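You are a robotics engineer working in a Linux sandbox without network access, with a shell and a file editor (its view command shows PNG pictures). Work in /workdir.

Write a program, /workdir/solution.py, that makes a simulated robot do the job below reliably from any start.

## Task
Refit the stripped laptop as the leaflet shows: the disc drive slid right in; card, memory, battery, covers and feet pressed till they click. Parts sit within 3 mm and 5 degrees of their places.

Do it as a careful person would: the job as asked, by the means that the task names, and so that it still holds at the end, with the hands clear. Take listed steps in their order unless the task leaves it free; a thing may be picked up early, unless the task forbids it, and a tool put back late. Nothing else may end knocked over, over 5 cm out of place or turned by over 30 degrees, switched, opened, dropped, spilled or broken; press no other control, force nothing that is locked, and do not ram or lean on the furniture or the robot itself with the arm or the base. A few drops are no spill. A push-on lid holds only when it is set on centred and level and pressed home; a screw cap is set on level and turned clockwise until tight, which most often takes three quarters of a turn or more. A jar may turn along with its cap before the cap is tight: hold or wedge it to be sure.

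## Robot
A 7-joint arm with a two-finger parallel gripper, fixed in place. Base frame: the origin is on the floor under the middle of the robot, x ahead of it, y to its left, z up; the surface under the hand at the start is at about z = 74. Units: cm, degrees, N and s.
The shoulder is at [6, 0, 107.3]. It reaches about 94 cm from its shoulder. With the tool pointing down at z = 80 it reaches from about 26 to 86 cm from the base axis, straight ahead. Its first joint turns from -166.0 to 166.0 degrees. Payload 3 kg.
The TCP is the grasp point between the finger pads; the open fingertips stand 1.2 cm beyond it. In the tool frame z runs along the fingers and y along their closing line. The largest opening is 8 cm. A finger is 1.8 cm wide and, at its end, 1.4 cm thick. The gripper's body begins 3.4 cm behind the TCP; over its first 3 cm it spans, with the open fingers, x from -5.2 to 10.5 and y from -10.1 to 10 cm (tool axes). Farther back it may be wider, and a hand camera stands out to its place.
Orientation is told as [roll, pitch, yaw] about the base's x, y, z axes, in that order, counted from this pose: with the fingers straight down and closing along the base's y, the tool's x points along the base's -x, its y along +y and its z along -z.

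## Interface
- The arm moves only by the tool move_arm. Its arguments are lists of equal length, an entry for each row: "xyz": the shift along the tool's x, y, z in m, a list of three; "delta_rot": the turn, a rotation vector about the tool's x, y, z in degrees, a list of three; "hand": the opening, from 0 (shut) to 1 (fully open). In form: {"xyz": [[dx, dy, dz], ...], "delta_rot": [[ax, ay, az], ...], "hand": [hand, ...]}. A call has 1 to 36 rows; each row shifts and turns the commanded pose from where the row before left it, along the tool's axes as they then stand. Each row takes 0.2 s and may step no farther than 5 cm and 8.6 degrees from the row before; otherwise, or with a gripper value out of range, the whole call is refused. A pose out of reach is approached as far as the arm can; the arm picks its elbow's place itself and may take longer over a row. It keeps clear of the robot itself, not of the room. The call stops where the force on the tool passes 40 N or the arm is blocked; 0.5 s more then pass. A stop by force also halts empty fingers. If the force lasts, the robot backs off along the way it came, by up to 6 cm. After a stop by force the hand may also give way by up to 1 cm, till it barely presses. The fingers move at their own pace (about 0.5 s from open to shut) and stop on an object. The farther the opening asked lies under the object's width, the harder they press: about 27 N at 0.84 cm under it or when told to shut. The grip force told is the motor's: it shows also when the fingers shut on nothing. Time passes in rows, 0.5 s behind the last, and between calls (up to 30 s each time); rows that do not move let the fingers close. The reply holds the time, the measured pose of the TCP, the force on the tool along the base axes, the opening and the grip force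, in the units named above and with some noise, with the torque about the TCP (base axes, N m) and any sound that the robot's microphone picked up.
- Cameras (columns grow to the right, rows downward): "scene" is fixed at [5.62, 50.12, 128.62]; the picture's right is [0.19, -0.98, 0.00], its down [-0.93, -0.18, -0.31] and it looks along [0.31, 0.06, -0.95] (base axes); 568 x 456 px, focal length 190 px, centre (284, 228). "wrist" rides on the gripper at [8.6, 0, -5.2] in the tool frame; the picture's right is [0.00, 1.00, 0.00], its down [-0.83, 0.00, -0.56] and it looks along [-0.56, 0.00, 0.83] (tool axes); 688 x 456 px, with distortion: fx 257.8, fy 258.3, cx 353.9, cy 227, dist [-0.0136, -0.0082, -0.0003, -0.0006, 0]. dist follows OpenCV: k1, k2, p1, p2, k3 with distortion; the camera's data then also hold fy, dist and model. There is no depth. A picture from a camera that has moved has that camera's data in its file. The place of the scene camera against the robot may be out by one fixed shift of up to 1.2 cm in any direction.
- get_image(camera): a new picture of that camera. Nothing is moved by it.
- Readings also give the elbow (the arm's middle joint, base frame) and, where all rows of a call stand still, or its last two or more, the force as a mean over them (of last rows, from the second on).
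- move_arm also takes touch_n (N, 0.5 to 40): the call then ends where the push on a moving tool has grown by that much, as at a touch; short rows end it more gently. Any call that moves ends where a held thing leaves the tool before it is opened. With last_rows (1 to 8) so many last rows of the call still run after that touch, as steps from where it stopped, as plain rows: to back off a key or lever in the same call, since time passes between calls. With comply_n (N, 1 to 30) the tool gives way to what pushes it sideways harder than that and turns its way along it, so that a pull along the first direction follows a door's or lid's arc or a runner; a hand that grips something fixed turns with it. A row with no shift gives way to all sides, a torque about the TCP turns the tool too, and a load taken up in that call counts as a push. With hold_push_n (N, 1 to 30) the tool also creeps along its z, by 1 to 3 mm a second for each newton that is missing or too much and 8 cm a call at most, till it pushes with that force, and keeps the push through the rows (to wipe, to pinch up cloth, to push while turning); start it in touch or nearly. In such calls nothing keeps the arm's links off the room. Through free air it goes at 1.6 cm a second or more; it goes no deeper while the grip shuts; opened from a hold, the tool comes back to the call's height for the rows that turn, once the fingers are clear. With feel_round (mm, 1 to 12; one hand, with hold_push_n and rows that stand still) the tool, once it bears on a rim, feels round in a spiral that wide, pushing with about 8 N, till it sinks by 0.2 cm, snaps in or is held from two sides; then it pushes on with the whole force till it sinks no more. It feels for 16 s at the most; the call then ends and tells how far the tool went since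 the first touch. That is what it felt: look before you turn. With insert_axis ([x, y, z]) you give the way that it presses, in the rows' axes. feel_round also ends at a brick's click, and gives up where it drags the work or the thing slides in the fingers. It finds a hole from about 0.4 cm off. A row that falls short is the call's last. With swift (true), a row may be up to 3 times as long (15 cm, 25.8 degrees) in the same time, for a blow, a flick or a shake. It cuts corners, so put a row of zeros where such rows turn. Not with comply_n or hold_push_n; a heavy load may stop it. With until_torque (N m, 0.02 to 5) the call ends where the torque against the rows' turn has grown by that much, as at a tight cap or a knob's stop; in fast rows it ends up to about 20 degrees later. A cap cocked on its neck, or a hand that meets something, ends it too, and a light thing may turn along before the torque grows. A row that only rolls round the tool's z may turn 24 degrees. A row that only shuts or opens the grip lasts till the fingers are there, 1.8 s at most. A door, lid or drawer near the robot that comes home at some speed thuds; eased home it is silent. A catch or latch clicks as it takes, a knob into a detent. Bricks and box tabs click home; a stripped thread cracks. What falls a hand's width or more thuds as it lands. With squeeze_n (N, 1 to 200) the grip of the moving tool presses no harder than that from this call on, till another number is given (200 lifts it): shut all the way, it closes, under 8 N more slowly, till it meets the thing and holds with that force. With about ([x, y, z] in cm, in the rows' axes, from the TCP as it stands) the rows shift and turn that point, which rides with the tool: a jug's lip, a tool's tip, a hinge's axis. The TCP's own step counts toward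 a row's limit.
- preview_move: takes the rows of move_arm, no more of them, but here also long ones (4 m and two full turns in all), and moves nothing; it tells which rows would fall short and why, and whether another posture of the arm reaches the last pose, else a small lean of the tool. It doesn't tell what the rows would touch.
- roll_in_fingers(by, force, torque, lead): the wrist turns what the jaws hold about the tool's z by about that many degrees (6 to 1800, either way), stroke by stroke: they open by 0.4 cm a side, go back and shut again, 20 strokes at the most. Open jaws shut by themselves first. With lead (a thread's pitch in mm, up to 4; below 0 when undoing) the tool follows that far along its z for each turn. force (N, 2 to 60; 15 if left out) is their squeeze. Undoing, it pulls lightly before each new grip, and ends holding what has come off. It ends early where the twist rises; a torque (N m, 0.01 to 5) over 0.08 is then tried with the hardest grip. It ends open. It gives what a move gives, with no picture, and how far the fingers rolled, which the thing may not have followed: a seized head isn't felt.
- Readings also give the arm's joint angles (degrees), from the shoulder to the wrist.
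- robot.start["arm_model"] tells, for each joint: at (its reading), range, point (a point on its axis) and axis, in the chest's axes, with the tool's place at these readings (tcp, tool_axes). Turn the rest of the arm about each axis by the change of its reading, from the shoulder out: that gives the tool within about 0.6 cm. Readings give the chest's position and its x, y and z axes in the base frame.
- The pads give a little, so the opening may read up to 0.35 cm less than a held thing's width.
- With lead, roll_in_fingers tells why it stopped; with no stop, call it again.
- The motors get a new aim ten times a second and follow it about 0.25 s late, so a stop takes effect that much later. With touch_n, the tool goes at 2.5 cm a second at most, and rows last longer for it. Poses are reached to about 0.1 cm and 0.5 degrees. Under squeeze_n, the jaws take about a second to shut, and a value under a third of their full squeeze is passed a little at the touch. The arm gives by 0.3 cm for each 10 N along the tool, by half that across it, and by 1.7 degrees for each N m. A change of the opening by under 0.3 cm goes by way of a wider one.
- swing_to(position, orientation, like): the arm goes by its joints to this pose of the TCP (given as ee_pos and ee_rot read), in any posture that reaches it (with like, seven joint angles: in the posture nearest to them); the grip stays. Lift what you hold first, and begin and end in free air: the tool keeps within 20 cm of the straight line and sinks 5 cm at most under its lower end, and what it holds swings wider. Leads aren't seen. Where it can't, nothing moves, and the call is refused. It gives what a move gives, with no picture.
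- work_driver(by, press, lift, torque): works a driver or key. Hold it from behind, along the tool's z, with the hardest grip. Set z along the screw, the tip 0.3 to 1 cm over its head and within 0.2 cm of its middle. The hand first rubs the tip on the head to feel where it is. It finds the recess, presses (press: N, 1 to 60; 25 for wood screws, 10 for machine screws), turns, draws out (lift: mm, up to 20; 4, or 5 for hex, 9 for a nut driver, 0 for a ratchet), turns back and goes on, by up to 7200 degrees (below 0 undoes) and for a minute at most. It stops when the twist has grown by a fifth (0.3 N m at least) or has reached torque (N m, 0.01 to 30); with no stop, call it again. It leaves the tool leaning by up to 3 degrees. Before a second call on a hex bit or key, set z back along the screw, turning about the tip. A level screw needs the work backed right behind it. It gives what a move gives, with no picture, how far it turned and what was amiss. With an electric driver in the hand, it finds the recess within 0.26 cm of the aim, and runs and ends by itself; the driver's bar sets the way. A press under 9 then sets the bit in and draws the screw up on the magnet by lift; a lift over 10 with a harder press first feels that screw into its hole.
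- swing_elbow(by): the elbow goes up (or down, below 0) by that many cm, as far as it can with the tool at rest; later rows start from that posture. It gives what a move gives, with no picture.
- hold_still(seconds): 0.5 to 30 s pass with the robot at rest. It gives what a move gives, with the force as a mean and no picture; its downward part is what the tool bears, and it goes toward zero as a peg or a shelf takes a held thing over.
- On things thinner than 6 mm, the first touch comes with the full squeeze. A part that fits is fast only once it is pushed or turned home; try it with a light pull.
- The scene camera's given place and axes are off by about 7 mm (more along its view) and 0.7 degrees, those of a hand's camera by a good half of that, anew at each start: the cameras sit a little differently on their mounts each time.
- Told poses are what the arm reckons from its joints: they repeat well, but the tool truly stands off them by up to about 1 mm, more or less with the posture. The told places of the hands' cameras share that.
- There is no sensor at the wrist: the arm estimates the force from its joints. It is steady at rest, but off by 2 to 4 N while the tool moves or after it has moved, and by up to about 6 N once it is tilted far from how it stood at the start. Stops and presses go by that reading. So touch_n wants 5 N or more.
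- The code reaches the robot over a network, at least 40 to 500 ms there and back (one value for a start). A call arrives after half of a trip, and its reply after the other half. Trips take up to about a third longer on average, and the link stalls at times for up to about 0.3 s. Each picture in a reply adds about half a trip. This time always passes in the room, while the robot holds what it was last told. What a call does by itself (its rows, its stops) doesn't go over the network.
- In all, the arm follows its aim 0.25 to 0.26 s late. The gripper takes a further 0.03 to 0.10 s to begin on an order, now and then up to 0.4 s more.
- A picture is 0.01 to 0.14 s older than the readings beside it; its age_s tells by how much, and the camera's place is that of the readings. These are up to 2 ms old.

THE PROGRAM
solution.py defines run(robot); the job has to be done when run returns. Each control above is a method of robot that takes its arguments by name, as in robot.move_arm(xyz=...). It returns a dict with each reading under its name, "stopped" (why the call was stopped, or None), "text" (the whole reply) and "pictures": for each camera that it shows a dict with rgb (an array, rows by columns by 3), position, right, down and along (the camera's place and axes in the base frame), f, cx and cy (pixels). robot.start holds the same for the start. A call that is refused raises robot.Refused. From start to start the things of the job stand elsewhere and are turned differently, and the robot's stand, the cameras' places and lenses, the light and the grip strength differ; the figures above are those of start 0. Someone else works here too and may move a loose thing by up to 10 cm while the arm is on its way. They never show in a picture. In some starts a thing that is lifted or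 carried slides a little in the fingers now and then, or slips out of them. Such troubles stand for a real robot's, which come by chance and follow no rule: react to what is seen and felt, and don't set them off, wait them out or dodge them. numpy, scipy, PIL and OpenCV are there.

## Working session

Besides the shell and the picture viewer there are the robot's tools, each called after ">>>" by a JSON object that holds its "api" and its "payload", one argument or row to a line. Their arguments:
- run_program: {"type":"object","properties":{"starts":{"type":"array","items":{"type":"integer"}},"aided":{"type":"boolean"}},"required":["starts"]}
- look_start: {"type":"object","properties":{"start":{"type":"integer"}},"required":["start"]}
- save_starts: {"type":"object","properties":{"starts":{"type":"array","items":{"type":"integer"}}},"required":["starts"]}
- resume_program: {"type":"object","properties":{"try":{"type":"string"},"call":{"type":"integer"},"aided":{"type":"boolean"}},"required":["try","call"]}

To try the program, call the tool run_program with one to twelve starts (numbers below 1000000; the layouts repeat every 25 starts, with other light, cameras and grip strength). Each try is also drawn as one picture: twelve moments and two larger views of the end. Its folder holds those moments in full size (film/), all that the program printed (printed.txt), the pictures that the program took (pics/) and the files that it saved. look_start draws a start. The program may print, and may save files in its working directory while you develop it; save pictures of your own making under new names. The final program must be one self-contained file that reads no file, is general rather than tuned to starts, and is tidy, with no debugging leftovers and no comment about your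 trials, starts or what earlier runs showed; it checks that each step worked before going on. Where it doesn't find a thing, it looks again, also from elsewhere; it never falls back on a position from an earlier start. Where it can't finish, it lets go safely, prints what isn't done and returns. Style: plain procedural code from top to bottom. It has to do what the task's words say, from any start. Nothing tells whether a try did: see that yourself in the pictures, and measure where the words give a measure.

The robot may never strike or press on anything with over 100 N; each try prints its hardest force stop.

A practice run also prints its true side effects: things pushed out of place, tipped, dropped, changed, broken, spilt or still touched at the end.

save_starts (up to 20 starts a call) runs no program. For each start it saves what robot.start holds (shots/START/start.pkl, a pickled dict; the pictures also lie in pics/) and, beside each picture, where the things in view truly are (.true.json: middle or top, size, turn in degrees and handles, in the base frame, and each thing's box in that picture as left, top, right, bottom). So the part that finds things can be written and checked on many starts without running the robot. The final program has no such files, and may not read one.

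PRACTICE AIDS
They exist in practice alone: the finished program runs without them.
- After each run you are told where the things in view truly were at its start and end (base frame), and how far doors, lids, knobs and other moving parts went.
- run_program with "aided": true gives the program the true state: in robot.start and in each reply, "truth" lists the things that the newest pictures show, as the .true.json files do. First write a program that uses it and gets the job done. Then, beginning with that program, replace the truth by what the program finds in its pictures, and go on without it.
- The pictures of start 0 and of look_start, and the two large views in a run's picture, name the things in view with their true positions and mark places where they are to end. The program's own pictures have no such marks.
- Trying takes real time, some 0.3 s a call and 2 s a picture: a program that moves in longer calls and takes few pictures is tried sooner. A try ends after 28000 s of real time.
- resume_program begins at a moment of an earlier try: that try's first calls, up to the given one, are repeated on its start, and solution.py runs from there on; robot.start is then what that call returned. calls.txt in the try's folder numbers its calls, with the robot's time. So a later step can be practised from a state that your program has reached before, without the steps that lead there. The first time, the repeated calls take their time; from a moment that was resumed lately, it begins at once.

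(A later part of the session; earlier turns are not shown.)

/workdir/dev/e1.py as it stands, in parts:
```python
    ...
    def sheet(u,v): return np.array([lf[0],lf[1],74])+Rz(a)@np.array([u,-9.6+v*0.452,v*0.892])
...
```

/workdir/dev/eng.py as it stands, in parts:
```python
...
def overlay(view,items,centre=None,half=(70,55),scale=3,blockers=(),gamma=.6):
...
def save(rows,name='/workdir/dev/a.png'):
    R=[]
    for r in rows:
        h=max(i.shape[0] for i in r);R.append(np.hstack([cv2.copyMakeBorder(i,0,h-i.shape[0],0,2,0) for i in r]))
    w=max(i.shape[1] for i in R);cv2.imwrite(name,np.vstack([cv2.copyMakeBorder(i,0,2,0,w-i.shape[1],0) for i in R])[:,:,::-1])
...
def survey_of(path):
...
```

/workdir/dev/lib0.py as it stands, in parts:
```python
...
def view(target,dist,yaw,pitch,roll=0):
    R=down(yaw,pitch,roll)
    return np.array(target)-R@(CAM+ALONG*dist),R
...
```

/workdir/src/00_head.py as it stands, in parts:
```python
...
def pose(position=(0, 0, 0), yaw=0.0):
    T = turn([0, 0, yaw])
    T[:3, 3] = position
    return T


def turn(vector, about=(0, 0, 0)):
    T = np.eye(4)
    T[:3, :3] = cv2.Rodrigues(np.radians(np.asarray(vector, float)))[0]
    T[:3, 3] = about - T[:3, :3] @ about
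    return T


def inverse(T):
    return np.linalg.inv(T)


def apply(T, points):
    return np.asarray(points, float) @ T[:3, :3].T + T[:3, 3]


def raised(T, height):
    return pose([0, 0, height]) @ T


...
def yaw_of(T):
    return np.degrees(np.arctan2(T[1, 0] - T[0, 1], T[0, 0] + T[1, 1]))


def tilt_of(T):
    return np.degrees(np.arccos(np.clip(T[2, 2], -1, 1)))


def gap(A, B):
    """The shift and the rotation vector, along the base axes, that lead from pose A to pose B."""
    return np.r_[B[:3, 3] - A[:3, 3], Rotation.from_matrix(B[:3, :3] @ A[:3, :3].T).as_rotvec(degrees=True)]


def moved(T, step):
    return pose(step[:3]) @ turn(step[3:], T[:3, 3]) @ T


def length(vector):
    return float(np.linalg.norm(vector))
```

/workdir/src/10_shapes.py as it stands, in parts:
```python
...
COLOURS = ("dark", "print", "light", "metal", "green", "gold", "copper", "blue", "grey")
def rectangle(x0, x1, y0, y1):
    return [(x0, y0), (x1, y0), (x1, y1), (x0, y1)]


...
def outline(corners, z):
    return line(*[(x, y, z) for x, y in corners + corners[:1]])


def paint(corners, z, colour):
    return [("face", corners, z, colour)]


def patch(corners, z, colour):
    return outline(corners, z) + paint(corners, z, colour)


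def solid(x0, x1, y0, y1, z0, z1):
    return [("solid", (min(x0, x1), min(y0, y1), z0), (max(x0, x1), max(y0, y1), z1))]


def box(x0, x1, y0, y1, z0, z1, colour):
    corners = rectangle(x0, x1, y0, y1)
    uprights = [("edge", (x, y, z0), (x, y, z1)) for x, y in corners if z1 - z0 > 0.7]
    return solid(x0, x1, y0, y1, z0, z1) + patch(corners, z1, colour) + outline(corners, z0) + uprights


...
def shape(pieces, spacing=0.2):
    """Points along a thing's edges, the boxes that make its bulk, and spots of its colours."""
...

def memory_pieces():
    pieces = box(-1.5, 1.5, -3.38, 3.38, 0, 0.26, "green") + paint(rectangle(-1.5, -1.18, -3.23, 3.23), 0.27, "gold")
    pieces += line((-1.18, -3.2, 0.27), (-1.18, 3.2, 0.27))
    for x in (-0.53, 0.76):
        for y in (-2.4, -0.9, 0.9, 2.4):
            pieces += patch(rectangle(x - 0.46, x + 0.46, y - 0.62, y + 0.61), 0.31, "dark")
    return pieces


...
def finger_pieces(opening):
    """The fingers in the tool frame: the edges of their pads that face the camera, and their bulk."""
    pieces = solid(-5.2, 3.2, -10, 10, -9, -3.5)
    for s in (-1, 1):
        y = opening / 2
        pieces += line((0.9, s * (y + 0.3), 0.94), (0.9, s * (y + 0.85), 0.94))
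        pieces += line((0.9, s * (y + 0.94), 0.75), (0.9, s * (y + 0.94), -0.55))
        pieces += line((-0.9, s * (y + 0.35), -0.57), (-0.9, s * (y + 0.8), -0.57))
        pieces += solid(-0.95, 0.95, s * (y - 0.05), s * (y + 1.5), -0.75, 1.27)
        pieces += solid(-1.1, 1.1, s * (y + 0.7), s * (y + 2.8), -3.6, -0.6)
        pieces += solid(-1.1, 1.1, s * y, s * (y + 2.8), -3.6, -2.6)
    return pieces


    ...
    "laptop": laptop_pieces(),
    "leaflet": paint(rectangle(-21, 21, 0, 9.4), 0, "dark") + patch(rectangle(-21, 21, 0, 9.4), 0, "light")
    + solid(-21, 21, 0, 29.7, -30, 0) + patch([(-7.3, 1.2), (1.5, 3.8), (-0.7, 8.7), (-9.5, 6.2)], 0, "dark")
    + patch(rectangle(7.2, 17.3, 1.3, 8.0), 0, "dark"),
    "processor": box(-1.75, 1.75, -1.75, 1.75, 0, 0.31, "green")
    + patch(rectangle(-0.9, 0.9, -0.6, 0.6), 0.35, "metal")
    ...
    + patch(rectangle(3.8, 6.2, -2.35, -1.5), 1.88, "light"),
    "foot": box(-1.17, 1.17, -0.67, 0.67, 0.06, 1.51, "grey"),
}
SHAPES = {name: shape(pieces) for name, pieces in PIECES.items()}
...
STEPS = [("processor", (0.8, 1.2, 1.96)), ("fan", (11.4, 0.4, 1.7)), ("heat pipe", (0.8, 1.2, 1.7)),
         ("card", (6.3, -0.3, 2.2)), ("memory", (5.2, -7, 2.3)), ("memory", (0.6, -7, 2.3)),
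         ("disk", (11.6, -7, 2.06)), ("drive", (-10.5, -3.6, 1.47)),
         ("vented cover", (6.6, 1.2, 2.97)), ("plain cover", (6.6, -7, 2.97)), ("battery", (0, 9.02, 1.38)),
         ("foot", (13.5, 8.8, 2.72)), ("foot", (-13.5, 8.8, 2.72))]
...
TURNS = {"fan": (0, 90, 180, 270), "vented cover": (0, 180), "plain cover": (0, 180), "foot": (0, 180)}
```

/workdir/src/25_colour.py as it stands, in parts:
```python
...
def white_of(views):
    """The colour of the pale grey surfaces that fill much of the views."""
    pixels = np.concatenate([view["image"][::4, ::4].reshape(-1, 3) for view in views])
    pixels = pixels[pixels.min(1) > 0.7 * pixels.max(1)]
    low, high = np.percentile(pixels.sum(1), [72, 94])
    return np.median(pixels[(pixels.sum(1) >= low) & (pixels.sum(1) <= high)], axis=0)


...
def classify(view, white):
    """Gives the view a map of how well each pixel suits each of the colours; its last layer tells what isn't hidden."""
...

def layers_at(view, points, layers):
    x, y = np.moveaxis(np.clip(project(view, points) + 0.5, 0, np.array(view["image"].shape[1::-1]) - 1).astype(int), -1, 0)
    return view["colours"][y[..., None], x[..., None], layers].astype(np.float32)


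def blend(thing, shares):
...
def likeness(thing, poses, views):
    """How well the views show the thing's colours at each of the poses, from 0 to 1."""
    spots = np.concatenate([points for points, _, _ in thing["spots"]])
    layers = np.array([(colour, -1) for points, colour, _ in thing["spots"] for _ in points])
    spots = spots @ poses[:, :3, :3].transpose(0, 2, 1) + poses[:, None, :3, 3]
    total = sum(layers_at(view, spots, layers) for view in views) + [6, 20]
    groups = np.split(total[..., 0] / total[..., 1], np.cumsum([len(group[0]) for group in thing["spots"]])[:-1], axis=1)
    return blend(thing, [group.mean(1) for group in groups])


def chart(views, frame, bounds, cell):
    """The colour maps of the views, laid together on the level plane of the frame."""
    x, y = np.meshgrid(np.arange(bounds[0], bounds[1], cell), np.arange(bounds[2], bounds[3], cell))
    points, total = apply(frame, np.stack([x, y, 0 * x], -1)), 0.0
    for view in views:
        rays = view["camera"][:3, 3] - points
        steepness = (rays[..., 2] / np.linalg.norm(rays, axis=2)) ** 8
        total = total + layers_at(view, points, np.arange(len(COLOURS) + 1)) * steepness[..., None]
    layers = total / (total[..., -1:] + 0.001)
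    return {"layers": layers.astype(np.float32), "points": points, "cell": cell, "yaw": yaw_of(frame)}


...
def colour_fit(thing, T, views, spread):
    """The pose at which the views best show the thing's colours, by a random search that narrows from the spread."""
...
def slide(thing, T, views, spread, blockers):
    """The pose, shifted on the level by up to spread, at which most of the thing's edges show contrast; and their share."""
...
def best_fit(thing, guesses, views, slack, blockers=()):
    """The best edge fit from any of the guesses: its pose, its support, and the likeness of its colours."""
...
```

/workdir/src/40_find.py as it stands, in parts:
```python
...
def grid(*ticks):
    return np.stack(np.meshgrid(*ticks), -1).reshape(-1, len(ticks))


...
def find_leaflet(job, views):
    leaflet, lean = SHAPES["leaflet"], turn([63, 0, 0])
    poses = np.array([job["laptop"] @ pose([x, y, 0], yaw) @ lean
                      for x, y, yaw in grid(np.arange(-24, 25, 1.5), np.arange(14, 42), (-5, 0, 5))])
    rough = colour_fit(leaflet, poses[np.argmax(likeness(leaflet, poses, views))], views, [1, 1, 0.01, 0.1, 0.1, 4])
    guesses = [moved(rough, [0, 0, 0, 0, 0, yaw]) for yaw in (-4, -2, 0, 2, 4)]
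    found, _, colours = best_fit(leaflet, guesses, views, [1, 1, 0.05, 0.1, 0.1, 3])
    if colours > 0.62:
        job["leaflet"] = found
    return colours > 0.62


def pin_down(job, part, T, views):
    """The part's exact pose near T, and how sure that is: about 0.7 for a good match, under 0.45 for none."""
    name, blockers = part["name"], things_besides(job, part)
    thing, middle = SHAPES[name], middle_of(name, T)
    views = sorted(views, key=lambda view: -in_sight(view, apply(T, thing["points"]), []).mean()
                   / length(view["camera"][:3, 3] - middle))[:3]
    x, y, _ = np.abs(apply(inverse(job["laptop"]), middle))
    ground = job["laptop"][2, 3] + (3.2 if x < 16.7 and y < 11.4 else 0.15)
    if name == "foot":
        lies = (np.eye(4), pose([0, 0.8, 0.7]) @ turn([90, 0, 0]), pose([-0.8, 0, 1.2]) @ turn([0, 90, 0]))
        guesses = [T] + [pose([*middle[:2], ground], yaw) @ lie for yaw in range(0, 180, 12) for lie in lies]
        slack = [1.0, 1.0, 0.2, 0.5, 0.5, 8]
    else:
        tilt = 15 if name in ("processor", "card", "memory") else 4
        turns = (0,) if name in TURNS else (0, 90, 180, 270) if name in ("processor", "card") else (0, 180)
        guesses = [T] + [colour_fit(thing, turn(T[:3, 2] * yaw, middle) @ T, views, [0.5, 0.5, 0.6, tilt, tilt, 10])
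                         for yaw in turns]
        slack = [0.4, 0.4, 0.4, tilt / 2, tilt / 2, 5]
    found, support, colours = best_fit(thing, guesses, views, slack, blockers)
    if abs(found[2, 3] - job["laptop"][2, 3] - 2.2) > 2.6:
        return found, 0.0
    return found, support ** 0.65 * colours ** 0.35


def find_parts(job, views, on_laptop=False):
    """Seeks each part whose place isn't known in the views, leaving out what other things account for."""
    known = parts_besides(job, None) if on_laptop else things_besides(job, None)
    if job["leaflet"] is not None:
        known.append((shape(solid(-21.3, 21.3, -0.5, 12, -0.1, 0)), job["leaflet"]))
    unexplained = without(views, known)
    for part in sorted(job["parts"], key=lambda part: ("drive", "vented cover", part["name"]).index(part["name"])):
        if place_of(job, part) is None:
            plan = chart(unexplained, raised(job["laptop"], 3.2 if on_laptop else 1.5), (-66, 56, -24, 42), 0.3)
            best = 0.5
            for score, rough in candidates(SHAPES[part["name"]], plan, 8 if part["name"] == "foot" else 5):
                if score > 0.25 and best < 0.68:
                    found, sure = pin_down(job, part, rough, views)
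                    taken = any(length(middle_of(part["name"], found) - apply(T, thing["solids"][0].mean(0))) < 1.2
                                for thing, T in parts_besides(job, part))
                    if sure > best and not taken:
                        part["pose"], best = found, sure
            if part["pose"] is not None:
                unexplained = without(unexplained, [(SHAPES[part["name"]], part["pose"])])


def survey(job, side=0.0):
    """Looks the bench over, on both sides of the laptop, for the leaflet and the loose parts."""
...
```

View /workdir/dev/a.png

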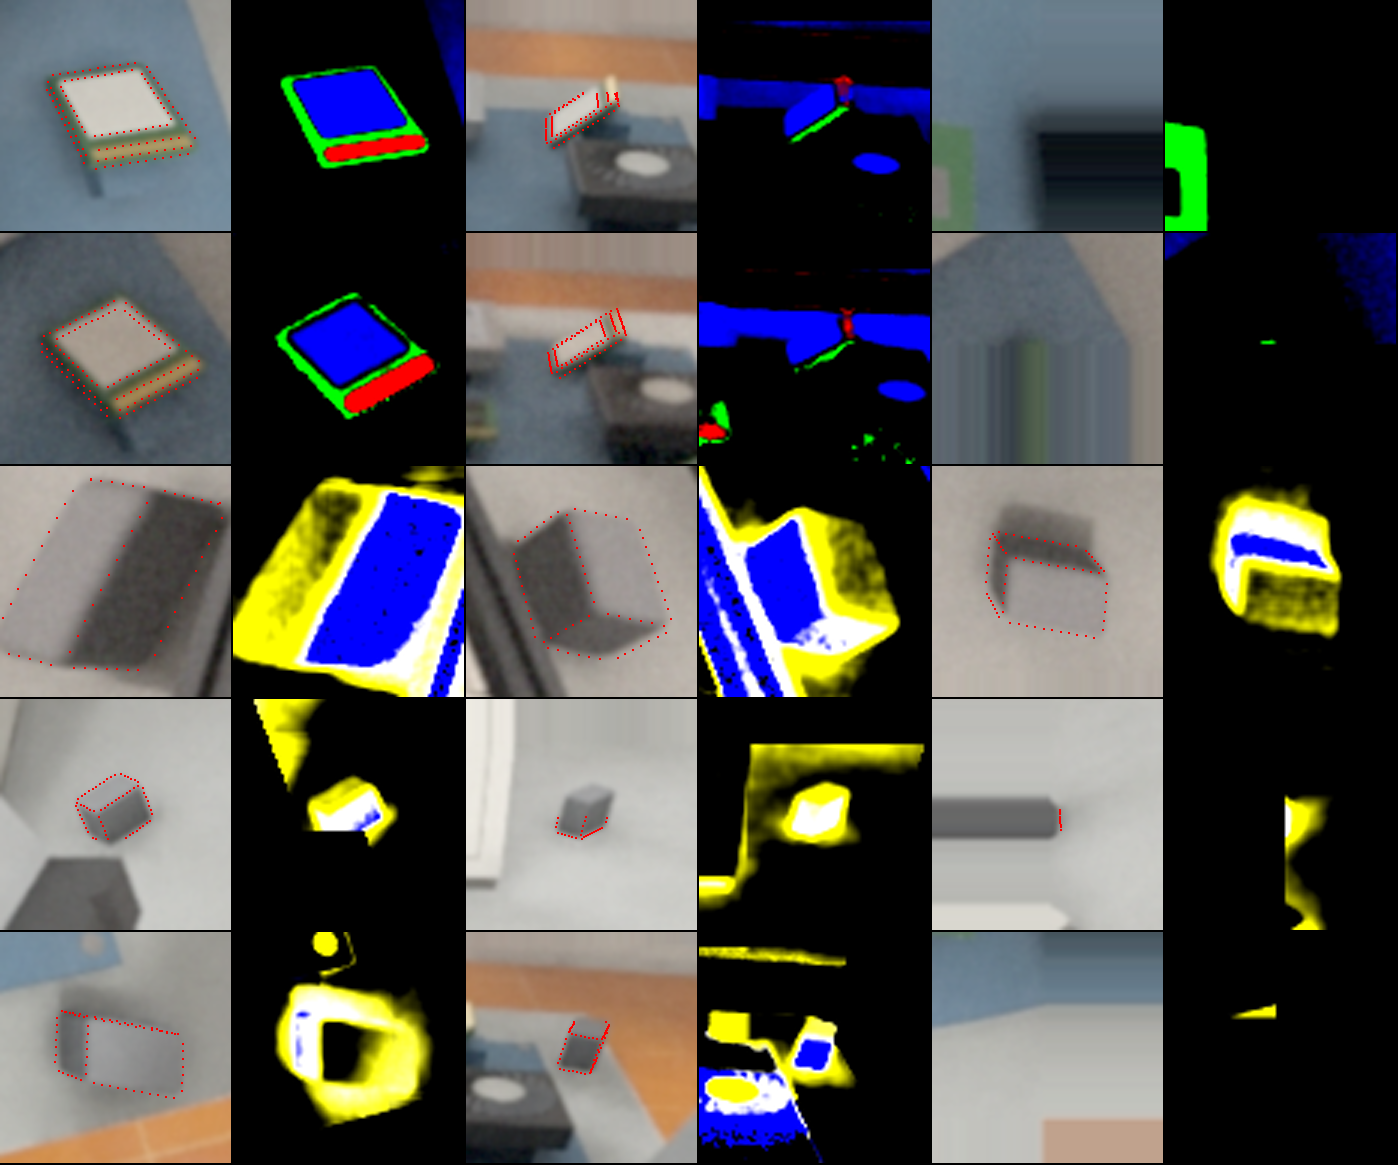

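```bash
cd /workdir && python3 - <<'E'
s=open('src/10_shapes.py').read()
s=s.replace('''box(-1.17, 1.17, -0.67, 0.67, 0.06, 1.51, "grey"),''','''paint(rectangle(-1.55, 1.55, -1.15, 1.15), 0.8, "grey") + box(-1.17, 1.17, -0.67, 0.67, 0.05, 1.54, None),''')
s=s.replace('''    return [("face", corners, z, colour)]''','''    return [("face", corners, z, colour)] if colour else []''')
a=s.index('    "leaflet": paint');b=s.index('    "processor": box')
s=s[:a]+'    "leaflet": leaflet_pieces(),\n'+s[b:]
s=s.replace('''def memory_pieces''','''def leaflet_pieces():
    """The leaflet's lowest row of pictures, in the plane of its sheet."""
    pieces = paint(rectangle(-21, 21, 0, 9.4), 0, "dark") + patch(rectangle(-21, 21, 0, 9.4), 0, "light")
    pieces += outline(rectangle(-20.1, -12.1, 0.85, 9.4), 0) + outline(rectangle(4.2, 20.2, 0.85, 9.4), 0)
    pieces += patch([(-18.2, 1.6), (-12.6, 3.2), (-14, 6.5), (-19.7, 4.9)], 0, "print")
    pieces += patch([(-7.3, 1.2), (1.5, 3.8), (-0.7, 8.7), (-9.5, 6.2)], 0, "dark")
    return pieces + patch(rectangle(7.2, 17.3, 1.3, 8.0), 0, "dark") + solid(-21.5, 21.5, -1, 12, -0.1, 0)


def memory_pieces''')
s=s.replace("solid(-5.2, 3.2, -10, 10, -9, -3.5)","solid(-3.2, 2.2, -10, 10, -9, -3.75)")
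open('src/10_shapes.py','w').write(s)
s=open('src/25_colour.py').read()
s=s.replace('''def layers_at(view, points, layers):
''','''def layers_at(view, points, layers):
    """The colour maps at these points, weighted by how steeply the view looks down on them."""
    rays = view["camera"][:3, 3] - points
    steepness = (rays[..., 2] / np.linalg.norm(rays, axis=-1)).astype(np.float32) ** 6
''').replace('''layers].astype(np.float32)''','''layers] * steepness[..., None]''').replace("+ [6, 20]","+ [0.3, 1]")
a=s.index('    points, total = apply(frame');b=s.index('    layers = total /')
s=s[:a]+'''    points = apply(frame, np.stack([x, y, 0 * x], -1))
    total = sum(layers_at(view, points, np.arange(len(COLOURS) + 1)) for view in views)
'''+s[b:]
open('src/25_colour.py','w').write(s)
s=open('src/40_find.py').read()
a=s.index('        tilt = 15 if');b=s.index('        slack = [0.4, 0.4')
s=s[:a]+'''        tilt = 15 if name in ("processor", "card", "memory") else 4
        turns = (0,) if name in TURNS else (0, 90, 180, 270) if name in ("processor", "card") else (0, 180)
        spread = np.array([0.5, 0.5, 0.6, tilt, tilt, 10])
        guesses = [T] + [colour_fit(thing, turn(T[:3, 2] * yaw, middle) @ T, views, spread) for yaw in turns]
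        best = guesses[np.argmax(likeness(thing, np.array(guesses), views))]
        for x, y in ((0, 0), (2, 0), (-2, 0), (0, 2), (0, -2)):
            guesses.append(colour_fit(thing, pose(best[:3, 3], yaw_of(best)) @ turn([x * tilt, y * tilt, 0]), views, spread / 2))
'''+s[b:]
s=s.replace('''known.append((shape(solid(-21.3, 21.3, -0.5, 12, -0.1, 0)), job["leaflet"]))''','''known.append((SHAPES["leaflet"], job["leaflet"]))''')
s=s.replace('''            plan = chart(unexplained, raised(job["laptop"], 3.2 if on_laptop else 1.5), (-66, 56, -24, 42), 0.3)
            best = 0.5
''','''            level = SHAPES[part["name"]]["spots"][0][0][0, 2] + (2.8 if on_laptop else 0.2 if part["name"] in ("foot", "battery") else 1.2)
            plan = chart(unexplained, raised(job["laptop"], level), (-66, 56, -24, 42), 0.3)
            best = 0.45
''')
s=s.replace("for yaw in (-4, -2, 0, 2, 4)]","for yaw in np.arange(-5, 5.1, 0.7)]").replace("[1, 1, 0.05, 0.1, 0.1, 3])","[1.2, 1.2, 0.01, 0.03, 0.03, 3])")
open('src/40_find.py','w').write(s)
E
cat > /tmp/sv.py <<'E'
exec(open('/workdir/dev/eng.py').read())
_p=pin_down
def pin_down(job,part,T,views):
    t0=time.time();r=_p(job,part,T,views)
    if r[1]<.68 or part['name'] in('card','foot'):print('   ',part['name'],apply(inverse(job['laptop']),r[0][:3,3]).round(1),'tilt %.0f sure %.2f %.1fs'%(tilt_of(r[0]),r[1],time.time()-t0))
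    return r
for r in ('25','42','44'):
    S=survey_of(f'runs/012_start{r}/survey.pkl');job=S['job'];V=S['views'];t0=time.time()
    job['parts']=[{"name": name, "seat": pose(seat), "pose": None, "fitted": False, "tried": []} for name, seat in STEPS]
    w=white_of(V[:4]+V[6:7]);[classify(v,w) for v in V];print(find_leaflet(job,V),gap(np.eye(4),inverse(job['laptop'])@job['leaflet']@turn([-63,0,0])))
    find_parts(job,V)
    print([(p['name'],None if p['pose'] is None else round(min(length(gap(G,p['pose'])[:2]) for G in S['P'][p['name']]),1)) for p in job['parts']],time.time()-t0)
E
python3 /tmp/sv.py
```

```text
Traceback (most recent call last):
  File "/tmp/sv.py", line 10, in <module>
    w=white_of(V[:4]+V[6:7]);[classify(v,w) for v in V];print(find_leaflet(job,V),gap(np.eye(4),inverse(job['laptop'])@job['leaflet']@turn([-63,0,0])))
                                                                                                ~~~~~~~~~~~~~~~~~~~~~~^~~~~~~~~~~~~~~
ValueError: matmul: Input operand 1 does not have enough dimensions (has 0, gufunc core with signature (n?,k),(k,m?)->(n?,m?) requires 1)
```

```bash
cd /workdir && cat > /tmp/a.py <<'E'
exec(open('/workdir/dev/eng.py').read())
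ims=[]
for r in ('25','42','44'):
    S=survey_of(f'runs/012_start{r}/survey.pkl');job=S['job'];views=S['views'];L=job['laptop']
    w=white_of(views);[classify(v,w) for v in views]
    leaflet, lean = SHAPES["leaflet"], turn([63, 0, 0])
    f=lambda T:gap(np.eye(4),inverse(L)@T@turn([-63,0,0]))
    poses = np.array([job["laptop"] @ pose([x, y, 0], yaw) @ lean for x, y, yaw in grid(np.arange(-24, 25, 1.5), np.arange(14, 42), (-5, 0, 5))])
    sc=likeness(leaflet, poses, views);print(sc.max(),f(poses[np.argmax(sc)]))
    rough = colour_fit(leaflet, poses[np.argmax(sc)], views, [1, 1, 0.01, 0.1, 0.1, 4]);print(f(rough))
    guesses = [moved(rough, [0, 0, 0, 0, 0, yaw]) for yaw in np.arange(-5, 5.1, 0.7)]
    print(np.array([slide(leaflet,T,views,1.2,[])[1] for T in guesses]))
    F,s,c=best_fit(leaflet, guesses, views, [1.2, 1.2, 0.01, 0.03, 0.03, 3]);print(f(F),s,c)
    ims.append([overlay(views[6],[(leaflet,F)],scale=2)[:330]])
save(ims)
E
python3 /tmp/a.py
```

```text
0.6012938659907038 [-6. 27.  0. -0. -0. -5.]
[-6.34 26.65  0.   -0.01 -0.02 -3.05]
[0.49 0.5  0.5  0.51 0.53 0.56 0.58 0.6  0.63 0.63 0.65 0.7  0.68 0.66 0.63]
[-6.06 27.51  0.   -0.   -0.02  1.3 ] 0.4637811071285551 0.5925507023249518
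0.5567653220341784 [ 4.5 25.   0.  -0.  -0.  -5. ]
[ 4.51 25.25 -0.    0.02 -0.02 -6.35]
[0.3  0.31 0.32 0.33 0.35 0.36 0.38 0.4  0.42 0.44 0.45 0.45 0.45 0.47 0.49]
[ 4.74 26.56 -0.01  0.02 -0.02 -1.04] 0.31282893332533745 0.5429515638233593
0.601713115915207 [-1.5 28.   0.  -0.   0.  -5. ]
[-1.25 28.11  0.   -0.03 -0.   -4.07]
[0.51 0.54 0.56 0.57 0.59 0.62 0.63 0.62 0.65 0.67 0.69 0.68 0.65 0.63 0.62]
[-1.15 28.64 -0.   -0.03  0.   -2.71] 0.5577523417761188 0.6023257303256899
```

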